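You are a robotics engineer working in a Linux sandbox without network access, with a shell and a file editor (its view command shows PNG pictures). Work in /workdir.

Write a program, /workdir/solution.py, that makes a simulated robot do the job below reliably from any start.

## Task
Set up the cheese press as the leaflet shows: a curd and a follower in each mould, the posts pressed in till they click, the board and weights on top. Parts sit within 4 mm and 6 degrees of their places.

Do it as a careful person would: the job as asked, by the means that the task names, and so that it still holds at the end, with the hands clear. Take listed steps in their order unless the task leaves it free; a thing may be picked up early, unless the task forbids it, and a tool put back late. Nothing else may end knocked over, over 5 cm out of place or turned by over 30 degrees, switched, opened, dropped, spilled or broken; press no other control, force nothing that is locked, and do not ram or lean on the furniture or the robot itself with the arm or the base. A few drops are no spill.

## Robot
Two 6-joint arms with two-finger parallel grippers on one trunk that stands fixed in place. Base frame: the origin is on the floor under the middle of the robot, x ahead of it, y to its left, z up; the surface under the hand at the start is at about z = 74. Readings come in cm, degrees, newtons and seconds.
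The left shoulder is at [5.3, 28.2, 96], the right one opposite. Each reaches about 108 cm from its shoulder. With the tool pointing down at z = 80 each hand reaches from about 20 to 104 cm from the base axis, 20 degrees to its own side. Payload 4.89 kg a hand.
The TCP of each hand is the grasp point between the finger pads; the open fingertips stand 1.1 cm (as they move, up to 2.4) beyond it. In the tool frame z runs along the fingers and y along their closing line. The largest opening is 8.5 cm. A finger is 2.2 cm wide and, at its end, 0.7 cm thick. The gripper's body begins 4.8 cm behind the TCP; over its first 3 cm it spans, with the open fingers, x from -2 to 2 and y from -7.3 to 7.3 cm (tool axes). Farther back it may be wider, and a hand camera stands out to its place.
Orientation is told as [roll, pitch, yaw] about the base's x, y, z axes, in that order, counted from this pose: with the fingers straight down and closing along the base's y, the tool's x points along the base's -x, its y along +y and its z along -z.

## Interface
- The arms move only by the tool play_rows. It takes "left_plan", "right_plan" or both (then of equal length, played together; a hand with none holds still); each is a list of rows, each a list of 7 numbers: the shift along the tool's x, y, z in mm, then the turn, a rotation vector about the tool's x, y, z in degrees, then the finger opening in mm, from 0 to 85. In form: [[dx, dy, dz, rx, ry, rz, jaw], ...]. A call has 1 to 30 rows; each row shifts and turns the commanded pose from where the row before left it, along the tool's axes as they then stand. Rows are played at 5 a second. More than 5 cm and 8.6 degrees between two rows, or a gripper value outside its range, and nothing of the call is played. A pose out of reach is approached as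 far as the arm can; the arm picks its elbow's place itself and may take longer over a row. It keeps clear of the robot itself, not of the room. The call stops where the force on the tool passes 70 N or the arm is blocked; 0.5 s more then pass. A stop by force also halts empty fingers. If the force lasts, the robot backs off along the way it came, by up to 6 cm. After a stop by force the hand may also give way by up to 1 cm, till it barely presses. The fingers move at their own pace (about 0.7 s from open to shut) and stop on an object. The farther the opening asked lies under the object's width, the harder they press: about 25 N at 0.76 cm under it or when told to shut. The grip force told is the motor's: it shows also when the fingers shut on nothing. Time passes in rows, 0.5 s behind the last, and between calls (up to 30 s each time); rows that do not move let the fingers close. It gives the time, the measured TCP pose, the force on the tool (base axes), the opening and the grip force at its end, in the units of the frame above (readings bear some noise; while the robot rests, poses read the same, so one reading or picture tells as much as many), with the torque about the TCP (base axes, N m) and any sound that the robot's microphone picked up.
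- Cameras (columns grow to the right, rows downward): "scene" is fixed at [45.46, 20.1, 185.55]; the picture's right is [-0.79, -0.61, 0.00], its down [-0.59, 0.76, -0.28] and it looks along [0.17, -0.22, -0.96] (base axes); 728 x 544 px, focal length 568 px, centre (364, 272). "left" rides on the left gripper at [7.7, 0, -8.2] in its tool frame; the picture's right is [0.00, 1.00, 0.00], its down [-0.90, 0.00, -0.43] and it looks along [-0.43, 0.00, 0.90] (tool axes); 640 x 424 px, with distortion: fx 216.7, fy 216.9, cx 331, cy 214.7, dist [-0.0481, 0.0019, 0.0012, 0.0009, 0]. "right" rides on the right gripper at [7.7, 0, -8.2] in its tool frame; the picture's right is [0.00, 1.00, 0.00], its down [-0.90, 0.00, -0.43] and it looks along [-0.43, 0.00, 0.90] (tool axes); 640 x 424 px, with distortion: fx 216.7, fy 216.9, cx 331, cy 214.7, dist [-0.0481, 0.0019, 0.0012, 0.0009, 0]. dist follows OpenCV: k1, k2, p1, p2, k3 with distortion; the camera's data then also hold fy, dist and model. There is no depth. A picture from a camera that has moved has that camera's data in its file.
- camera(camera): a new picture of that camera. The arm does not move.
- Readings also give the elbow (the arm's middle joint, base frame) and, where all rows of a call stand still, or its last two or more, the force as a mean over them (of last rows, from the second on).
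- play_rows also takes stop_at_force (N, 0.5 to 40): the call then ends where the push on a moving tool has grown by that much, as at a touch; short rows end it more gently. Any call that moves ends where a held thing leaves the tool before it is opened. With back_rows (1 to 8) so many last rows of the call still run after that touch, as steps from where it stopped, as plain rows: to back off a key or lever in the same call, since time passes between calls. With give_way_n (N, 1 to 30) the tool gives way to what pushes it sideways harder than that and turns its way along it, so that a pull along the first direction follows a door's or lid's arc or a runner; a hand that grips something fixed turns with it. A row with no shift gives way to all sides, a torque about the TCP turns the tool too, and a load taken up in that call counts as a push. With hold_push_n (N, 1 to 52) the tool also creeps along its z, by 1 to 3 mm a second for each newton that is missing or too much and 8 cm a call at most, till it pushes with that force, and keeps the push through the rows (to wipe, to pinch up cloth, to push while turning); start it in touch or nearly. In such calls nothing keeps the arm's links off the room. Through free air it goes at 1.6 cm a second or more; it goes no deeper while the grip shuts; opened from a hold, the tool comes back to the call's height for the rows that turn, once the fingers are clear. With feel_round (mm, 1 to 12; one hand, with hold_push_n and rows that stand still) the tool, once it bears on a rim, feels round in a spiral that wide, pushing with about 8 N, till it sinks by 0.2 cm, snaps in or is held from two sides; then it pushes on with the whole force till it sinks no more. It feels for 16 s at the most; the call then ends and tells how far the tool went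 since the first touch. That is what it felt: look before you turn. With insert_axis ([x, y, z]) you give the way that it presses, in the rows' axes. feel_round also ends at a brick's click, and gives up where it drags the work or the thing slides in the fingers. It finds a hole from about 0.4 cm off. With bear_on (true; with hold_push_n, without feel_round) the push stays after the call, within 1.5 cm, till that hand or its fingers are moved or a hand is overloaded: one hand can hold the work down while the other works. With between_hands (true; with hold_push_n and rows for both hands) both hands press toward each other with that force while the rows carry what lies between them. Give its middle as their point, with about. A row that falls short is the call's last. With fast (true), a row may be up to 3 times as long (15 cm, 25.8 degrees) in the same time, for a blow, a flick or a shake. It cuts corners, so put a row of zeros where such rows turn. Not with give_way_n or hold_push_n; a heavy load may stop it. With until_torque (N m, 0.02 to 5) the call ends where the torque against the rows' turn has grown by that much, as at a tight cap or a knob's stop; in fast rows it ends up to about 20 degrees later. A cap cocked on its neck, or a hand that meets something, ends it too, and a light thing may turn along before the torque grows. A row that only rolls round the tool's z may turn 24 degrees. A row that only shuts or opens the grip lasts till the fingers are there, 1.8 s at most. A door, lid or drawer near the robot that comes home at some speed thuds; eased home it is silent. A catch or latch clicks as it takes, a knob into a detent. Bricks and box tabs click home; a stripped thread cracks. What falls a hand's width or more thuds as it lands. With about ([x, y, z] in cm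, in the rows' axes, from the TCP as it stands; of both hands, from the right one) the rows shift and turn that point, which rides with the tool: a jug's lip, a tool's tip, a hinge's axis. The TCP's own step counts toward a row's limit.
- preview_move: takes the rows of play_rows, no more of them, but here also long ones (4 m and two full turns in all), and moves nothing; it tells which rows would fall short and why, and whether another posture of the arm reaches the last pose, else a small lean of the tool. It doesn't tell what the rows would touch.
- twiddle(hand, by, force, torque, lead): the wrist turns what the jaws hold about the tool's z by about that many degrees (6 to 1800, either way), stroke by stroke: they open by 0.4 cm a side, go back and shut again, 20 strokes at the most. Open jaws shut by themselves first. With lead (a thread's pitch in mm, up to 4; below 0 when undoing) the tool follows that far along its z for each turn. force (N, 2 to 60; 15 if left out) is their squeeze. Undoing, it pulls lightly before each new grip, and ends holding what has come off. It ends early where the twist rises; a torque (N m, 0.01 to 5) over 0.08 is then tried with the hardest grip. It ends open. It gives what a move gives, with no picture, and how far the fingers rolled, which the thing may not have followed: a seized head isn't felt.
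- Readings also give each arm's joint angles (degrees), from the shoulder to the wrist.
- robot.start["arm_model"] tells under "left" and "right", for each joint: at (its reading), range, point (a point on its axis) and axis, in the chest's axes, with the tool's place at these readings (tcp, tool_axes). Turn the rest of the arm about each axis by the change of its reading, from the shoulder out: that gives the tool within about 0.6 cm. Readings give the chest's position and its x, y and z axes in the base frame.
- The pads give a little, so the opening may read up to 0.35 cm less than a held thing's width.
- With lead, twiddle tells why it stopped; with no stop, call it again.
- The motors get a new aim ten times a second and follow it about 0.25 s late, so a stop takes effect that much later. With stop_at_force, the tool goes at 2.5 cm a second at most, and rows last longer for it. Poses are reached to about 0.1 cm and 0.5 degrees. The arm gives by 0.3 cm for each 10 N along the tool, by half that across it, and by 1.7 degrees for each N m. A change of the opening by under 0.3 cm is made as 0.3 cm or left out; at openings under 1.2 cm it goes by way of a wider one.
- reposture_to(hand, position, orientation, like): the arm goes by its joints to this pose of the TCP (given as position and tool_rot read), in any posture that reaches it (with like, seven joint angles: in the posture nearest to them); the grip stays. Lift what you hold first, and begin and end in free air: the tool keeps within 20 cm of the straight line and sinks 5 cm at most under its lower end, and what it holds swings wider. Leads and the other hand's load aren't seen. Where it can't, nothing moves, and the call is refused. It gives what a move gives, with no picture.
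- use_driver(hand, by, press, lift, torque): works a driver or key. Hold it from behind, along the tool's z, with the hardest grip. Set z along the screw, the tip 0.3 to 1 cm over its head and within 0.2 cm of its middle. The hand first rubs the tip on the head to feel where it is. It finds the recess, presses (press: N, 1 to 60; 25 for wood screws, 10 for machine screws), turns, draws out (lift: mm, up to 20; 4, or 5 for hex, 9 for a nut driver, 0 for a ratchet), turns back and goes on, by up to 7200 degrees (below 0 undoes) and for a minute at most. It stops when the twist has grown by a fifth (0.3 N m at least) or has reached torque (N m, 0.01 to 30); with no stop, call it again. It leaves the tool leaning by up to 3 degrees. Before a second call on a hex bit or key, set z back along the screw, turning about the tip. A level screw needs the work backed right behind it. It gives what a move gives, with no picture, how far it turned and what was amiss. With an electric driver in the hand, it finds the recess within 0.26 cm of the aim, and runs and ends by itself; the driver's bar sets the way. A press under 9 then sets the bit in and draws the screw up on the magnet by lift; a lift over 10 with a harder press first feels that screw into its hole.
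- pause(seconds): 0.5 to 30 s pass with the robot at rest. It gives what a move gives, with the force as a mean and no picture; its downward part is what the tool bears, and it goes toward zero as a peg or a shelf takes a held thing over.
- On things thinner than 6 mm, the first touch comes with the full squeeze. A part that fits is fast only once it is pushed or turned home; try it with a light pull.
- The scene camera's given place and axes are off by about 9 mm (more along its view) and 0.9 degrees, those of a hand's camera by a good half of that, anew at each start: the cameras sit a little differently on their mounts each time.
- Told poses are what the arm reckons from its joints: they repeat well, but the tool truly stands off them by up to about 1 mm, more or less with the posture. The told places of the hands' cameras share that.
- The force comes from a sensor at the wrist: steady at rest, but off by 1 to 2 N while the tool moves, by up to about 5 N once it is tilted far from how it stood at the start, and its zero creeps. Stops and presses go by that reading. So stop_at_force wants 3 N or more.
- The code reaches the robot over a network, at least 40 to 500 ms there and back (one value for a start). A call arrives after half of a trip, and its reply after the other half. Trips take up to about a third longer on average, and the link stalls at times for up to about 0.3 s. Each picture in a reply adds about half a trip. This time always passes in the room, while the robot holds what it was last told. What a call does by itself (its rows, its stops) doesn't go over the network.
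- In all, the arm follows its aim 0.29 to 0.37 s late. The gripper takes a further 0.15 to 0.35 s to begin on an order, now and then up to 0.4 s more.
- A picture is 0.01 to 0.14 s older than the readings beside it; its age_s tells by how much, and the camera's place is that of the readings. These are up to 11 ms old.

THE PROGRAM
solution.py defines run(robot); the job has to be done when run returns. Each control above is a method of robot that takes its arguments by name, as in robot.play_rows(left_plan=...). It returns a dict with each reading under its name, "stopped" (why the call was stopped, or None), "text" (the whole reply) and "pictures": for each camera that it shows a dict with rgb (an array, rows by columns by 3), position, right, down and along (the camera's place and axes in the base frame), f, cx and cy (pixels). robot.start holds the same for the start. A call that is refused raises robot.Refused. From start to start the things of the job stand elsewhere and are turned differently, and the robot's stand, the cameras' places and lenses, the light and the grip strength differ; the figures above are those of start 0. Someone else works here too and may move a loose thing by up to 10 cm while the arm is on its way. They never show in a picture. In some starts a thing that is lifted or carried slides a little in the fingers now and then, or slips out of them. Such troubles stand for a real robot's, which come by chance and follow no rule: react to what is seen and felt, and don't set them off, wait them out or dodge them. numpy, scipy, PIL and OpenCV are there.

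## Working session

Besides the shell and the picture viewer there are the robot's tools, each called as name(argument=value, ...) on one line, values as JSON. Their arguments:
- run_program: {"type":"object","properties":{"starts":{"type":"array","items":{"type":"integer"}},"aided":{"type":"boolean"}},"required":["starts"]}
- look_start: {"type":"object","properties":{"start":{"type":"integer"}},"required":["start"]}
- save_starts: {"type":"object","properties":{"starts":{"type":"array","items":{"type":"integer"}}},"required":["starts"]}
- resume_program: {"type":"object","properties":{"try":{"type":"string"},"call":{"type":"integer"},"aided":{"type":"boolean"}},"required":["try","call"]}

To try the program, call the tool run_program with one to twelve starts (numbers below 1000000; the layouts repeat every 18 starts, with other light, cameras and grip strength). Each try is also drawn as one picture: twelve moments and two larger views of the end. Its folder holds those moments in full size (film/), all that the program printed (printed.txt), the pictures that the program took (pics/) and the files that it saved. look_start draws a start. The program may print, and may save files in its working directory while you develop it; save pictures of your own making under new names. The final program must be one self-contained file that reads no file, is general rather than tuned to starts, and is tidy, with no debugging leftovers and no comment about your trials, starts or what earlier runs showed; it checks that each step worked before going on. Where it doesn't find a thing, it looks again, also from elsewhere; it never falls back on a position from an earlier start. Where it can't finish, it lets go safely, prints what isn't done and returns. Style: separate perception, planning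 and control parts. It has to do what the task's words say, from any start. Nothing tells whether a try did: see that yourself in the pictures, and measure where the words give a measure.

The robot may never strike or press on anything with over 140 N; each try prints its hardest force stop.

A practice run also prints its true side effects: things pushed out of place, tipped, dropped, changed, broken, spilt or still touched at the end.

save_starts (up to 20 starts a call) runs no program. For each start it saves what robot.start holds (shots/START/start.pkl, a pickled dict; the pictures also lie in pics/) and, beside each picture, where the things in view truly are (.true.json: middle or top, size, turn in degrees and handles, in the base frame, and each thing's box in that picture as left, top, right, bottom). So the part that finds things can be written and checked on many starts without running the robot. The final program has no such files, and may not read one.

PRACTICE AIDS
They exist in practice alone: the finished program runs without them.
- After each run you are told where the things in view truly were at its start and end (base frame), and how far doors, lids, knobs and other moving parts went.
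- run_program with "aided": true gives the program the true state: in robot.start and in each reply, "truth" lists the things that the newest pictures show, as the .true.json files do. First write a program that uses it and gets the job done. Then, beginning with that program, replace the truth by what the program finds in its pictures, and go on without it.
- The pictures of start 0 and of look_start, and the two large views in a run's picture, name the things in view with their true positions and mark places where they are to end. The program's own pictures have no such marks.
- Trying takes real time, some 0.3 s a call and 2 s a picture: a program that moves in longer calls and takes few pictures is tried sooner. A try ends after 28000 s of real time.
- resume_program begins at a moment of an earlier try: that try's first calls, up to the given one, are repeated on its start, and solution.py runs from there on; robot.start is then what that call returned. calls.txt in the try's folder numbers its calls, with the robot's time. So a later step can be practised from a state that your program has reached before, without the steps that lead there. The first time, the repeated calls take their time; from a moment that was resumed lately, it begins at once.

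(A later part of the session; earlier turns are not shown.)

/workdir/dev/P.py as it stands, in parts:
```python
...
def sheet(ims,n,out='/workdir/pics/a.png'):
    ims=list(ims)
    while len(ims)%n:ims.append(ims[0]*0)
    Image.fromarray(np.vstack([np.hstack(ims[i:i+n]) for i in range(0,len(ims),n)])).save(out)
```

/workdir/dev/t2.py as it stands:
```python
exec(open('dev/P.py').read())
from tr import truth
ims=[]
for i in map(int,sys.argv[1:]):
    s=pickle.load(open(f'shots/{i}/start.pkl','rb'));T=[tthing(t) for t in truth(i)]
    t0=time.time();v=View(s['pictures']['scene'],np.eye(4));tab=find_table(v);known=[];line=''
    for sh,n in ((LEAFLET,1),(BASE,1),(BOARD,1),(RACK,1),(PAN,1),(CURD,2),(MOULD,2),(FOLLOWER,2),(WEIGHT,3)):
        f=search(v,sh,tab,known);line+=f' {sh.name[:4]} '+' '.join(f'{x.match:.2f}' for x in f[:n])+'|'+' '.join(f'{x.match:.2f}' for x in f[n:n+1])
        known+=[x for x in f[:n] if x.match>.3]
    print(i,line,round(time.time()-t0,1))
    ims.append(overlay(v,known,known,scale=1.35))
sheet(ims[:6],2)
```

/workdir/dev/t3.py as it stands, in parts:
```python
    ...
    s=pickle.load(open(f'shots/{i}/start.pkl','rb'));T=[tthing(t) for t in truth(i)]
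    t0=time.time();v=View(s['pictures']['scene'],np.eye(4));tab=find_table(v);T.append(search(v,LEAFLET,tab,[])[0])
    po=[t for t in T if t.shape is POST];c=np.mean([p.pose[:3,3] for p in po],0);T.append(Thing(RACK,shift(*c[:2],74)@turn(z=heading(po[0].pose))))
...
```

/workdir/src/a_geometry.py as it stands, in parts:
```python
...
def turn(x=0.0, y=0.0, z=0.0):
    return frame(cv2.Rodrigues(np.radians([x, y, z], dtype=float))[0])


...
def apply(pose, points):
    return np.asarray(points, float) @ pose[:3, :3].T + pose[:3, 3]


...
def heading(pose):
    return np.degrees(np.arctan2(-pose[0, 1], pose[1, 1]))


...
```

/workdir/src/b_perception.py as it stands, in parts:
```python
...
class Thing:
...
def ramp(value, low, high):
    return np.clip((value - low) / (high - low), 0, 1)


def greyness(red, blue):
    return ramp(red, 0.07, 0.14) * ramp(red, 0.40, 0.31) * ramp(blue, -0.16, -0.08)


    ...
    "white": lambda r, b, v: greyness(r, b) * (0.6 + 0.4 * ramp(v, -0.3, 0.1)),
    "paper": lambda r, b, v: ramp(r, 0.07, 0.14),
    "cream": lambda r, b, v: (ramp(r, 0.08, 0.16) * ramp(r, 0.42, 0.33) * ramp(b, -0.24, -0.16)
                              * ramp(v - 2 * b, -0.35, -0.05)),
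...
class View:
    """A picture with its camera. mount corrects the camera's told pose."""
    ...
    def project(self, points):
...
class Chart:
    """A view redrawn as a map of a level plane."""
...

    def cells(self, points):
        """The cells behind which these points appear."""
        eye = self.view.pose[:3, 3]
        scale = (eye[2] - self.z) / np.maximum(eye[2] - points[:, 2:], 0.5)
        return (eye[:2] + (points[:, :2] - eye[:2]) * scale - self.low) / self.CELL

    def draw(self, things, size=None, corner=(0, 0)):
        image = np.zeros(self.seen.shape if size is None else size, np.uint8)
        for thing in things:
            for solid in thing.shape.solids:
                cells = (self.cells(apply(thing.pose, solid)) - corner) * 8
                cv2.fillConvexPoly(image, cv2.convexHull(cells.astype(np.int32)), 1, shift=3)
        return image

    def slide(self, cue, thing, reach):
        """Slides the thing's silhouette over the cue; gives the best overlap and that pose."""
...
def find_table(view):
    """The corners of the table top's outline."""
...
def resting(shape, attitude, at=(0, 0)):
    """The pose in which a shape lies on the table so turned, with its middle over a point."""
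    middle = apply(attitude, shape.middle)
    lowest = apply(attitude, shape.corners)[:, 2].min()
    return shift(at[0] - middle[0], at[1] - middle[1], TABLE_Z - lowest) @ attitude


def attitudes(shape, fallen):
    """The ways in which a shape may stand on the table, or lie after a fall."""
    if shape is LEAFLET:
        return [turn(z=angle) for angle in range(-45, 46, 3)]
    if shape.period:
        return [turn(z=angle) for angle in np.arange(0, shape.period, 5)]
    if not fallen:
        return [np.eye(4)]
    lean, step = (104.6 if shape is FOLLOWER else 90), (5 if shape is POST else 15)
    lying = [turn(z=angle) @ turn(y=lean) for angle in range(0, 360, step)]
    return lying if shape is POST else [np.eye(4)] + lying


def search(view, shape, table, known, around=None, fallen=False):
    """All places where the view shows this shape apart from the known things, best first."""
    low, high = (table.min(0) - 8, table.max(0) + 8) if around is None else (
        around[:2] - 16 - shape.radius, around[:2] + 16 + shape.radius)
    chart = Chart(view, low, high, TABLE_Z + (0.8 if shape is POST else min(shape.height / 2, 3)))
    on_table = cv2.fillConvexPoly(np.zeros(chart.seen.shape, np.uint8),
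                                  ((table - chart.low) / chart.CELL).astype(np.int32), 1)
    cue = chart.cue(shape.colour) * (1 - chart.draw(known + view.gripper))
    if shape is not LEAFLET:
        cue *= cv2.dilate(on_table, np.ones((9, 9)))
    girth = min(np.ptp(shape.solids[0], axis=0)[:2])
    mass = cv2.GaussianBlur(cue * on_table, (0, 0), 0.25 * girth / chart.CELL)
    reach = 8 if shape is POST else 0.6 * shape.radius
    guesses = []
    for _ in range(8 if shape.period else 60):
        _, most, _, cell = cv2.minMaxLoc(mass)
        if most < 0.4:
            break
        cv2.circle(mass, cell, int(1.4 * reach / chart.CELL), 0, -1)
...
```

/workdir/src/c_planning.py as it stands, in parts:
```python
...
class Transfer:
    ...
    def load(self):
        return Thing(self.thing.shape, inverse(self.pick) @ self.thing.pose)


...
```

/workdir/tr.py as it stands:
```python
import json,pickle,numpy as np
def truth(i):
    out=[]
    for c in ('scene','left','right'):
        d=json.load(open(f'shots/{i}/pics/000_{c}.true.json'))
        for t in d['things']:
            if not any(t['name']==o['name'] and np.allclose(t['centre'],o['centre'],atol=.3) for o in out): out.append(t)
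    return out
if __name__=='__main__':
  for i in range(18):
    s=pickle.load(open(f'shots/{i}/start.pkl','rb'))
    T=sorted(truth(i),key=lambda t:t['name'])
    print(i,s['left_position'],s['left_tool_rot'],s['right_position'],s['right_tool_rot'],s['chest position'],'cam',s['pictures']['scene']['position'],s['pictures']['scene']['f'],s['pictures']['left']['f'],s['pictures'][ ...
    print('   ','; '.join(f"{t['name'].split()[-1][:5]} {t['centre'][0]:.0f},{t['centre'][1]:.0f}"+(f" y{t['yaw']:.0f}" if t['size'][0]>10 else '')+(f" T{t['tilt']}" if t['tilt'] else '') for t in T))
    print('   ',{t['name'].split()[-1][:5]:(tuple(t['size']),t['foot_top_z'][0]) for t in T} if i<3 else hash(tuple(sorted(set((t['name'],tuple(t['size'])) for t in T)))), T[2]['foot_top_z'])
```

View /workdir/pics/b.png

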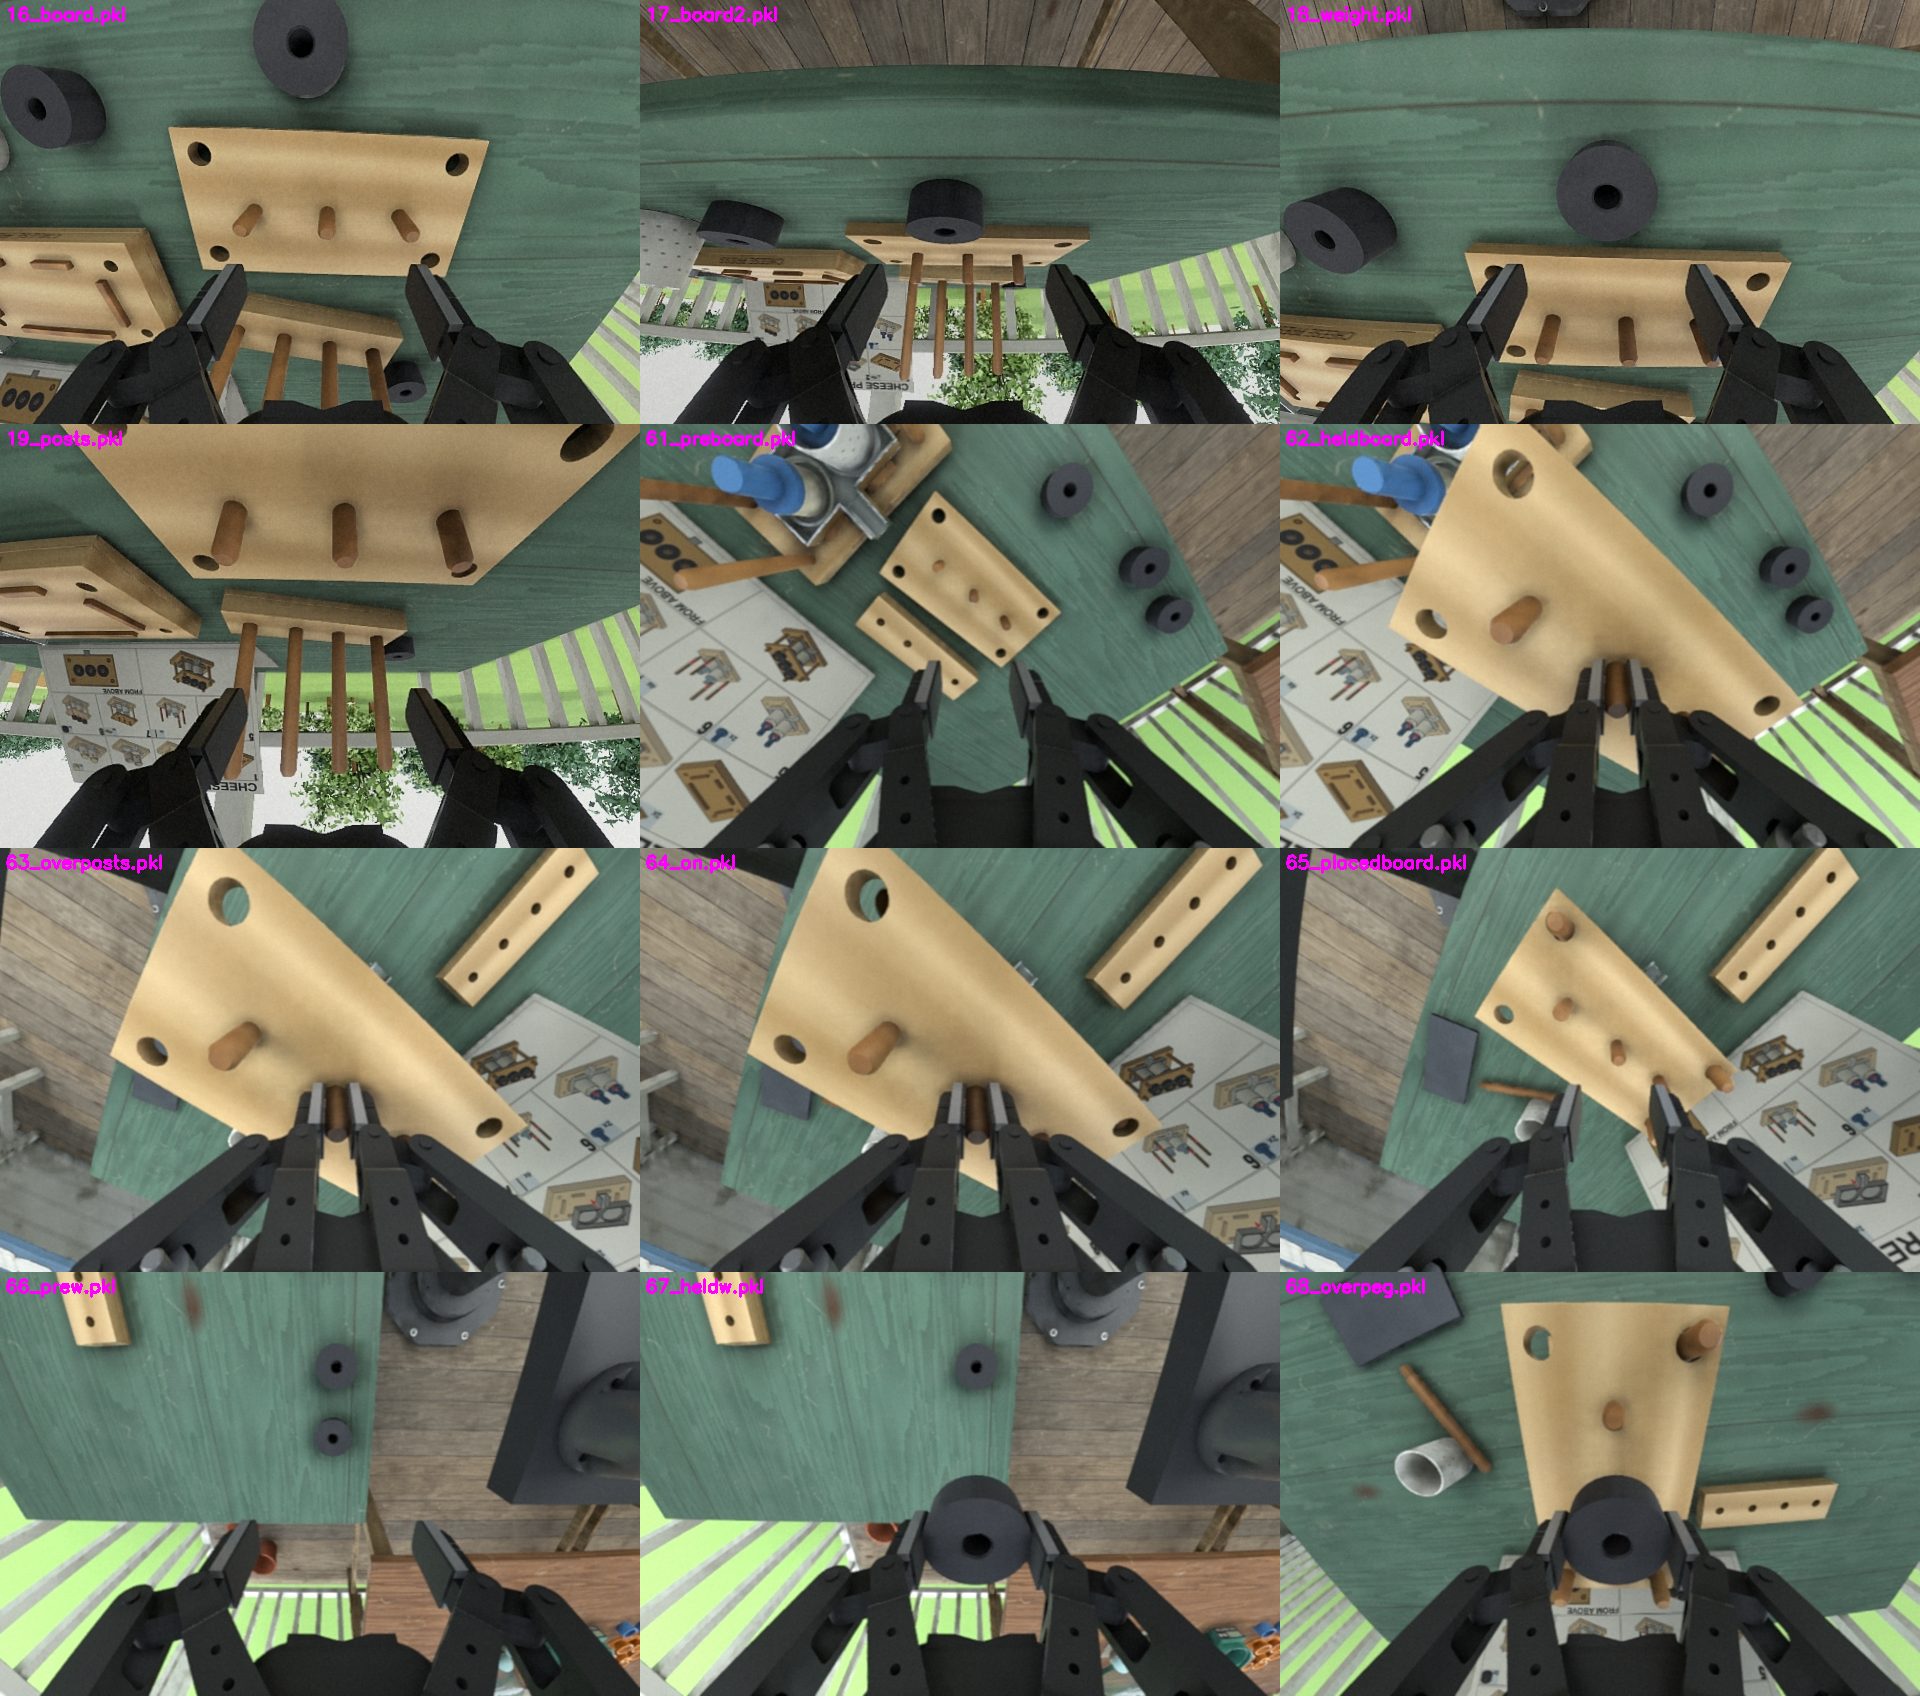

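```bash
cd /workdir; ls runs/003_start7/pics | head -8; du -sh runs/*; df -h . | tail -1; cat runs/003_start7/pics/$(ls runs/003_start7/pics | grep json | head -3 | tail -1) | head -30; head -5 runs/003_start7/calls.txt | cut -c1-200; grep -n "stopped in\|push\|feel" runs/003_start7/printed.txt | cut -c1-330 | head -40
```

```text
000_left.json
000_left.png
000_right.json
000_right.png
000_scene.json
000_scene.png
004_scene.json
004_scene.png
33M	runs/002_start0
99M	runs/003_start7
/dev/vda        252G  1.7G   80G   2% /
{"position": [3.75, 6.42, 220.66], "right": [-0.0325, -0.9995, 0.0], "down": [-0.9395, 0.0306, -0.3411], "along": [0.3409, -0.0111, -0.94], "f": 747.3, "cx": 364.0, "cy": 272.0, "age_s": 0.04}1 2.8 s play_rows
2 6.5 s play_rows
3 6.7 s camera
4 10.8 s play_rows
5 11.0 s camera
11:r go [63.97 -4.16 79.8 ] None -> [63.95 -4.15 80.32] [0.3, -0.1, -6.0] F [-0.1 -0.1  0.9] [-0.01, 0.02, 0.02] w 0.28 24.6 t 28.0 stopped in row 10 (right hand): the force on the tool changed by as much as was asked; the commanded pose now lies on the row's line, as far along as the tool got stopped in row 10 (right hand): the
43:r go [60.57  0.3  83.3 ] None -> [60.62  0.26 83.99] [0.0, 0.1, -0.1] F [-0.2  0.4  1.7] [-0.05, -0.01, 0.03] w 5.96 18.2 t 84.7 stopped in row 12 (right hand): the force on the tool changed by as much as was asked; the commanded pose now lies on the row's line, as far along as the tool got stopped in row 12 (right hand): the
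90:r go [68.23 -0.5  86.5 ] None -> [68.15 -0.38 87.01] [0.2, -0.2, 0.2] F [-0.2  0.1  0.4] [-0.02, -0.01, 0.01] w 2.6 28.8 t 170.8 stopped in row 15 (right hand): the force on the tool changed by as much as was asked; the commanded pose now lies on the row's line, as far along as the tool got stopped in row 15 (right hand): the
103:r go [60.57  0.3  86.5 ] None -> [60.52  0.33 87.55] [-0.2, -0.1, 0.1] F [-0.2  0.4 -0.4] [-0.06, -0.01, 0.01] w 2.56 29.2 t 194.7 stopped in row 13 (right hand): the force on the tool changed by as much as was asked; the commanded pose now lies on the row's line, as far along as the tool got stopped in row 13 (right hand): 
117:l go [73.68 -5.6  89.5 ] None -> [73.57 -5.64 90.97] [0.1, -0.2, 0.0] F [ 0.2 -0.8  0.8] [0.09, -0.05, 0.01] w 1.56 29.0 t 224.4 stopped in row 14 (left hand): the force on the tool changed by as much as was asked; the commanded pose now lies on the row's line, as far along as the tool got stopped in row 14 (left hand): the 
119:l push 10 -> [73.62 -5.68 90.95] [0.1, -0.2, 0.0] F [-0.6 -0.3  9.1] [0.13, 0.01, 0.02] w 1.56 28.6 t 226.8 None 
120:l push 20 -> [73.57 -5.68 90.84] [0.0, -0.5, 0.0] F [-4.1  1.6 19.5] [0.15, 0.01, 0.03] w 1.56 28.7 t 228.9 None heard: snap
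121:l push 30 -> [73.67 -5.7  89.3 ] [0.0, -0.5, 0.0] F [-0.9  1.5 17.6] [0.09, 0.04, 0.0] w 1.56 28.4 t 231.0 None 
122:l push 45 -> [73.73 -5.69 86.77] [0.0, -0.6, 0.0] F [-1.2  2.7 31.5] [0.19, 0.16, -0.01] w 1.56 28.7 t 233.1 None 
123:   TRUTH pushed [([73.7, -5.6, 83.6], -101.0, 0, [75.5, 91.6]), ([76.0, 25.0, 83.1], -91.0, 0, [75.1, 91.2]), ([75.9, 20.0, 83.1], -91.0, 0, [75.1, 91.2]), ([75.8, 15.0, 83.1], -91.0, 0, [75.1, 91.2])]
135:l go [54.18 -3.55 89.5 ] None -> [54.06 -3.48 90.94] [-0.1, 0.6, -0.1] F [ 0.5 -0.4  0.7] [0.07, 0.01, 0.0] w 1.6 28.9 t 257.5 stopped in row 6 (left hand): the force on the tool changed by as much as was asked; the commanded pose now lies on the row's line, as far along as the tool got stopped in row 6 (left hand): the forc
137:l feel -> [54.04 -3.54 90.8 ] [0.2, 0.2, -0.7] F [0.9 0.2 8.2] [0.12, -0.01, 0.01] w 1.6 28.7 t 275.3 None the left tool went since the first touch: [-0.06, -0.05, -0.16]
138:   TRUTH pushed [([73.7, -5.6, 83.6], -101.0, 0, [75.5, 91.6]), ([54.0, -3.5, 85.0], -90.0, 1, [77.0, 93.1]), ([75.9, 20.0, 83.1], -91.0, 0, [75.1, 91.2]), ([75.8, 15.0, 83.1], -91.0, 0, [75.1, 91.2])]
150:l go [74.62  3.35 89.5 ] None -> [74.51  3.62 91.62] [-0.3, 0.5, 0.7] F [ 0.4 -0.7 -0.1] [0.06, -0.03, 0.01] w 1.6 28.7 t 298.7 stopped in row 8 (left hand): the force on the tool changed by as much as was asked; the commanded pose now lies on the row's line, as far along as the tool got stopped in row 8 (left hand): the for
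152:l push 10 -> [74.53  3.57 91.62] [-0.2, 0.3, 0.8] F [ 0.  -0.2  8.5] [0.12, -0.03, 0.01] w 1.6 29.0 t 301.1 None 
153:l push 20 -> [74.6   3.54 91.58] [-0.3, 0.0, 0.8] F [-0.3 -0.2 18.5] [0.14, -0.08, 0.0] w 1.6 29.0 t 303.2 None 
154:l push 30 -> [74.59  3.56 89.72] [-0.2, 0.1, 0.8] F [-0.3  0.1 17.5] [0.22, 0.05, 0.03] w 1.56 29.1 t 305.3 None 
155:l push 45 -> [74.62  3.53 88.21] [-0.2, -0.1, 0.8] F [-4.   0.7 41.6] [0.32, 0.2, 0.04] w 1.56 28.6 t 307.4 None 
156:   TRUTH pushed [([73.7, -5.6, 83.6], -101.0, 0, [75.5, 91.6]), ([59.2, -21.7, 74.8], -66.0, 90, [73.8, 75.7]), ([74.8, 3.6, 85.0], -100.0, 1, [77.0, 93.1]), ([75.8, 15.0, 83.1], -91.0, 0, [75.1, 91.2])]
168:l go [55.12  5.4  89.5 ] None -> [55.02  5.52 88.55] [-0.1, 0.5, 0.0] F [ 0.2 -0.7  0.8] [0.07, -0.07, 0.01] w 1.6 28.7 t 332.1 stopped in row 16 (left hand): the force on the tool changed by as much as was asked; the commanded pose now lies on the row's line, as far along as the tool got stopped in row 16 (left hand): the f
170:l feel -> [54.96  5.44 88.37] [0.0, 0.3, 0.8] F [1.2 0.9 8.2] [0.13, 0.04, 0.01] w 1.56 29.0 t 349.9 None the left tool went since the first touch: [-0.01, -0.08, -0.19]
171:   TRUTH pushed [([73.7, -5.6, 83.6], -101.0, 0, [75.5, 91.6]), ([59.2, -21.7, 74.8], -66.0, 90, [73.8, 75.7]), ([74.7, 3.3, 83.7], -98.0, 0, [75.6, 91.7]), ([55.1, 5.5, 83.6], -80.0, 1, [75.6, 91.7])]
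182:l go [64.4 -0.1 90. ] None -> [64.33 -0.31 95.08] [-0.2, 0.1, -54.9] F [ 2.5 -1.2 -3.7] [-0.03, -0.01, 0.02] w 1.28 28.7 t 374.2 stopped in row 11 (left hand): the force on the tool changed by as much as was asked; the commanded pose now lies on the row's line, as far along as the tool got stopped in row 11 (left hand): the 
195:l go [64.4 -0.1 90. ] None -> [64.42 -0.04 94.75] [0.0, -0.3, -6.1] F [ 0.3 -0.4 -4.5] [0.08, 0.01, 0.01] w 5.44 28.8 t 401.7 stopped in row 6 (left hand): the force on the tool changed by as much as was asked; the commanded pose now lies on the row's line, as far along as the tool got stopped in row 6 (left hand): the force
208:l go [70.57 -0.75 90.  ] None -> [70.53 -0.77 91.26] [0.2, 0.1, -6.0] F [ 0.1 -0.2 -1.4] [0.02, -0.09, 0.0] w 5.48 28.4 t 430.2 stopped in row 17 (left hand): the force on the tool changed by as much as was asked; the commanded pose now lies on the row's line, as far along as the tool got stopped in row 17 (left hand): the f
221:l go [58.23  0.55 90.  ] None -> [58.2   0.59 95.06] [-0.2, 0.2, -6.0] F [ 0.8 -0.1 -1.4] [-0.01, -0.01, 0.03] w 5.36 29.3 t 456.1 stopped in row 5 (left hand): the force on the tool changed by as much as was asked; the commanded pose now lies on the row's line, as far along as the tool got stopped in row 5 (left hand): the 
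```

```bash
cd /workdir; python - <<'E'
import re
p='src/b_perception.py';s=open(p).read()
s=s.replace('''    "paper": lambda r, b, v: ramp(r, 0.07, 0.14),\n''','''    "paper": lambda r, b, v: greyness(r, b + 0.08),\n''')
s=s.replace('''    if shape is LEAFLET:
        return [turn(z=angle) for angle in range(-45, 46, 3)]
''','')
s=s.replace('''    on_table = cv2.fillConvexPoly(np.zeros(chart.seen.shape, np.uint8),
                                  ((table - chart.low) / chart.CELL).astype(np.int32), 1)
    cue = chart.cue(shape.colour) * (1 - chart.draw(known + view.gripper))
    if shape is not LEAFLET:
        cue *= cv2.dilate(on_table, np.ones((9, 9)))
''','''    on_table = chart.fill(table)
    cue = (chart.cue(shape.colour) * (1 - chart.draw(known + view.gripper))
           * cv2.dilate(on_table, np.ones((9, 9))))
''')
s=s.replace('''    def cells(self, points):''','''    def fill(self, outline):
        return cv2.fillConvexPoly(np.zeros(self.seen.shape, np.uint8),
                                  ((outline - self.low) / self.CELL).astype(np.int32), 1)

    def cells(self, points):''')
s=s.replace('''def attitudes(shape, fallen):''','''def find_leaflet(view, table):
    """The leaflet's stand, found by the patch of the table that it hides; or None."""
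    chart = Chart(view, table.min(0), table.max(0), TABLE_Z)
    cue = (chart.cue("paper") - chart.cue("table")) * chart.fill(table)
    column, row = cv2.minMaxLoc(cv2.GaussianBlur(cue, (0, 0), 6 / chart.CELL))[3]
    at, yaw = chart.points[row, column], 0
    for reach, step in ((18, 8), (6, 2), (2, 0.5)):
        overlap, pose = max(
            (chart.slide(cue, Thing(LEAFLET, resting(LEAFLET, turn(z=yaw + k * step), at)), reach)
             for k in range(-5, 6)), key=lambda guess: guess[0])
        at, yaw = pose[:3, 3], heading(pose)
    return Thing(LEAFLET, pose, overlap) if overlap > 0.2 else None


def attitudes(shape, fallen):''')
open(p,'w').write(s)
p='dev/t2.py';s=open(p).read()
s=s.replace("known=[];line=''","known=[find_leaflet(v,tab)];line=f'leaf {known[0].match:.2f} {known[0].pose[:2,3]} {heading(known[0].pose):.0f}'").replace("(LEAFLET,1),","")
open(p,'w').write(s)
p='dev/t3.py';s=open(p).read()
s=s.replace("search(v,LEAFLET,tab,[])[0]","find_leaflet(v,tab)")
open(p,'w').write(s)
E
cat > dev/t5.py <<'E'
exec(open('dev/P.py').read())
ims=[]
for i in range(18):
    s=pickle.load(open(f'shots/{i}/start.pkl','rb'));t0=time.time()
    v=View(s['pictures']['scene'],np.eye(4));tab=find_table(v);l=find_leaflet(v,tab);print(i,round(l.match,2),l.pose[:2,3],round(heading(l.pose)),round(time.time()-t0,1))
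    im=s['pictures']['scene']['rgb'].copy()
    cv2.polylines(im,[cv2.convexHull(v.project(apply(l.pose,LEAFLET.corners)).astype('i4'))],True,(255,0,255),2)
    cv2.polylines(im,[v.project(np.c_[tab,np.full(len(tab),74)]).astype('i4')],True,(255,255,0),2)
    ims.append(cv2.resize(im,None,fx=.55,fy=.55,interpolation=cv2.INTER_AREA))
sheet(ims,5)
E
python dev/t5.py
```

```text
0 0.97 [102.4 -15.5] -1 0.2
1 1.06 [102.4  14.5] 6 0.1
2 0.53 [ 93.1 -22.1] 4 0.1
3 1.1 [94.3 -6.8] -2 0.1
4 0.91 [103.6   1.6] -5 0.1
5 1.07 [102.1   7.9] 7 0.1
6 0.82 [111.4  12.1] 2 0.1
7 0.39 [62.8  9.4] -8 0.1
8 0.88 [99.4  5.8] 4 0.2
9 0.51 [76. 37.] -48 0.1
10 0.95 [114.7  -0.5] -6 0.1
11 0.45 [ 86.2 -40.7] 42 0.1
12 0.92 [106.9   3.1] 5 0.1
13 0.94 [104.8   3.7] -10 0.1
14 0.85 [118.9 -10.4] -9 0.2
15 0.91 [117.4  -2.9] -7 0.1
16 0.94 [106.6  -5.3] 2 0.1
17 1.15 [97.   2.2] -6 0.1
```

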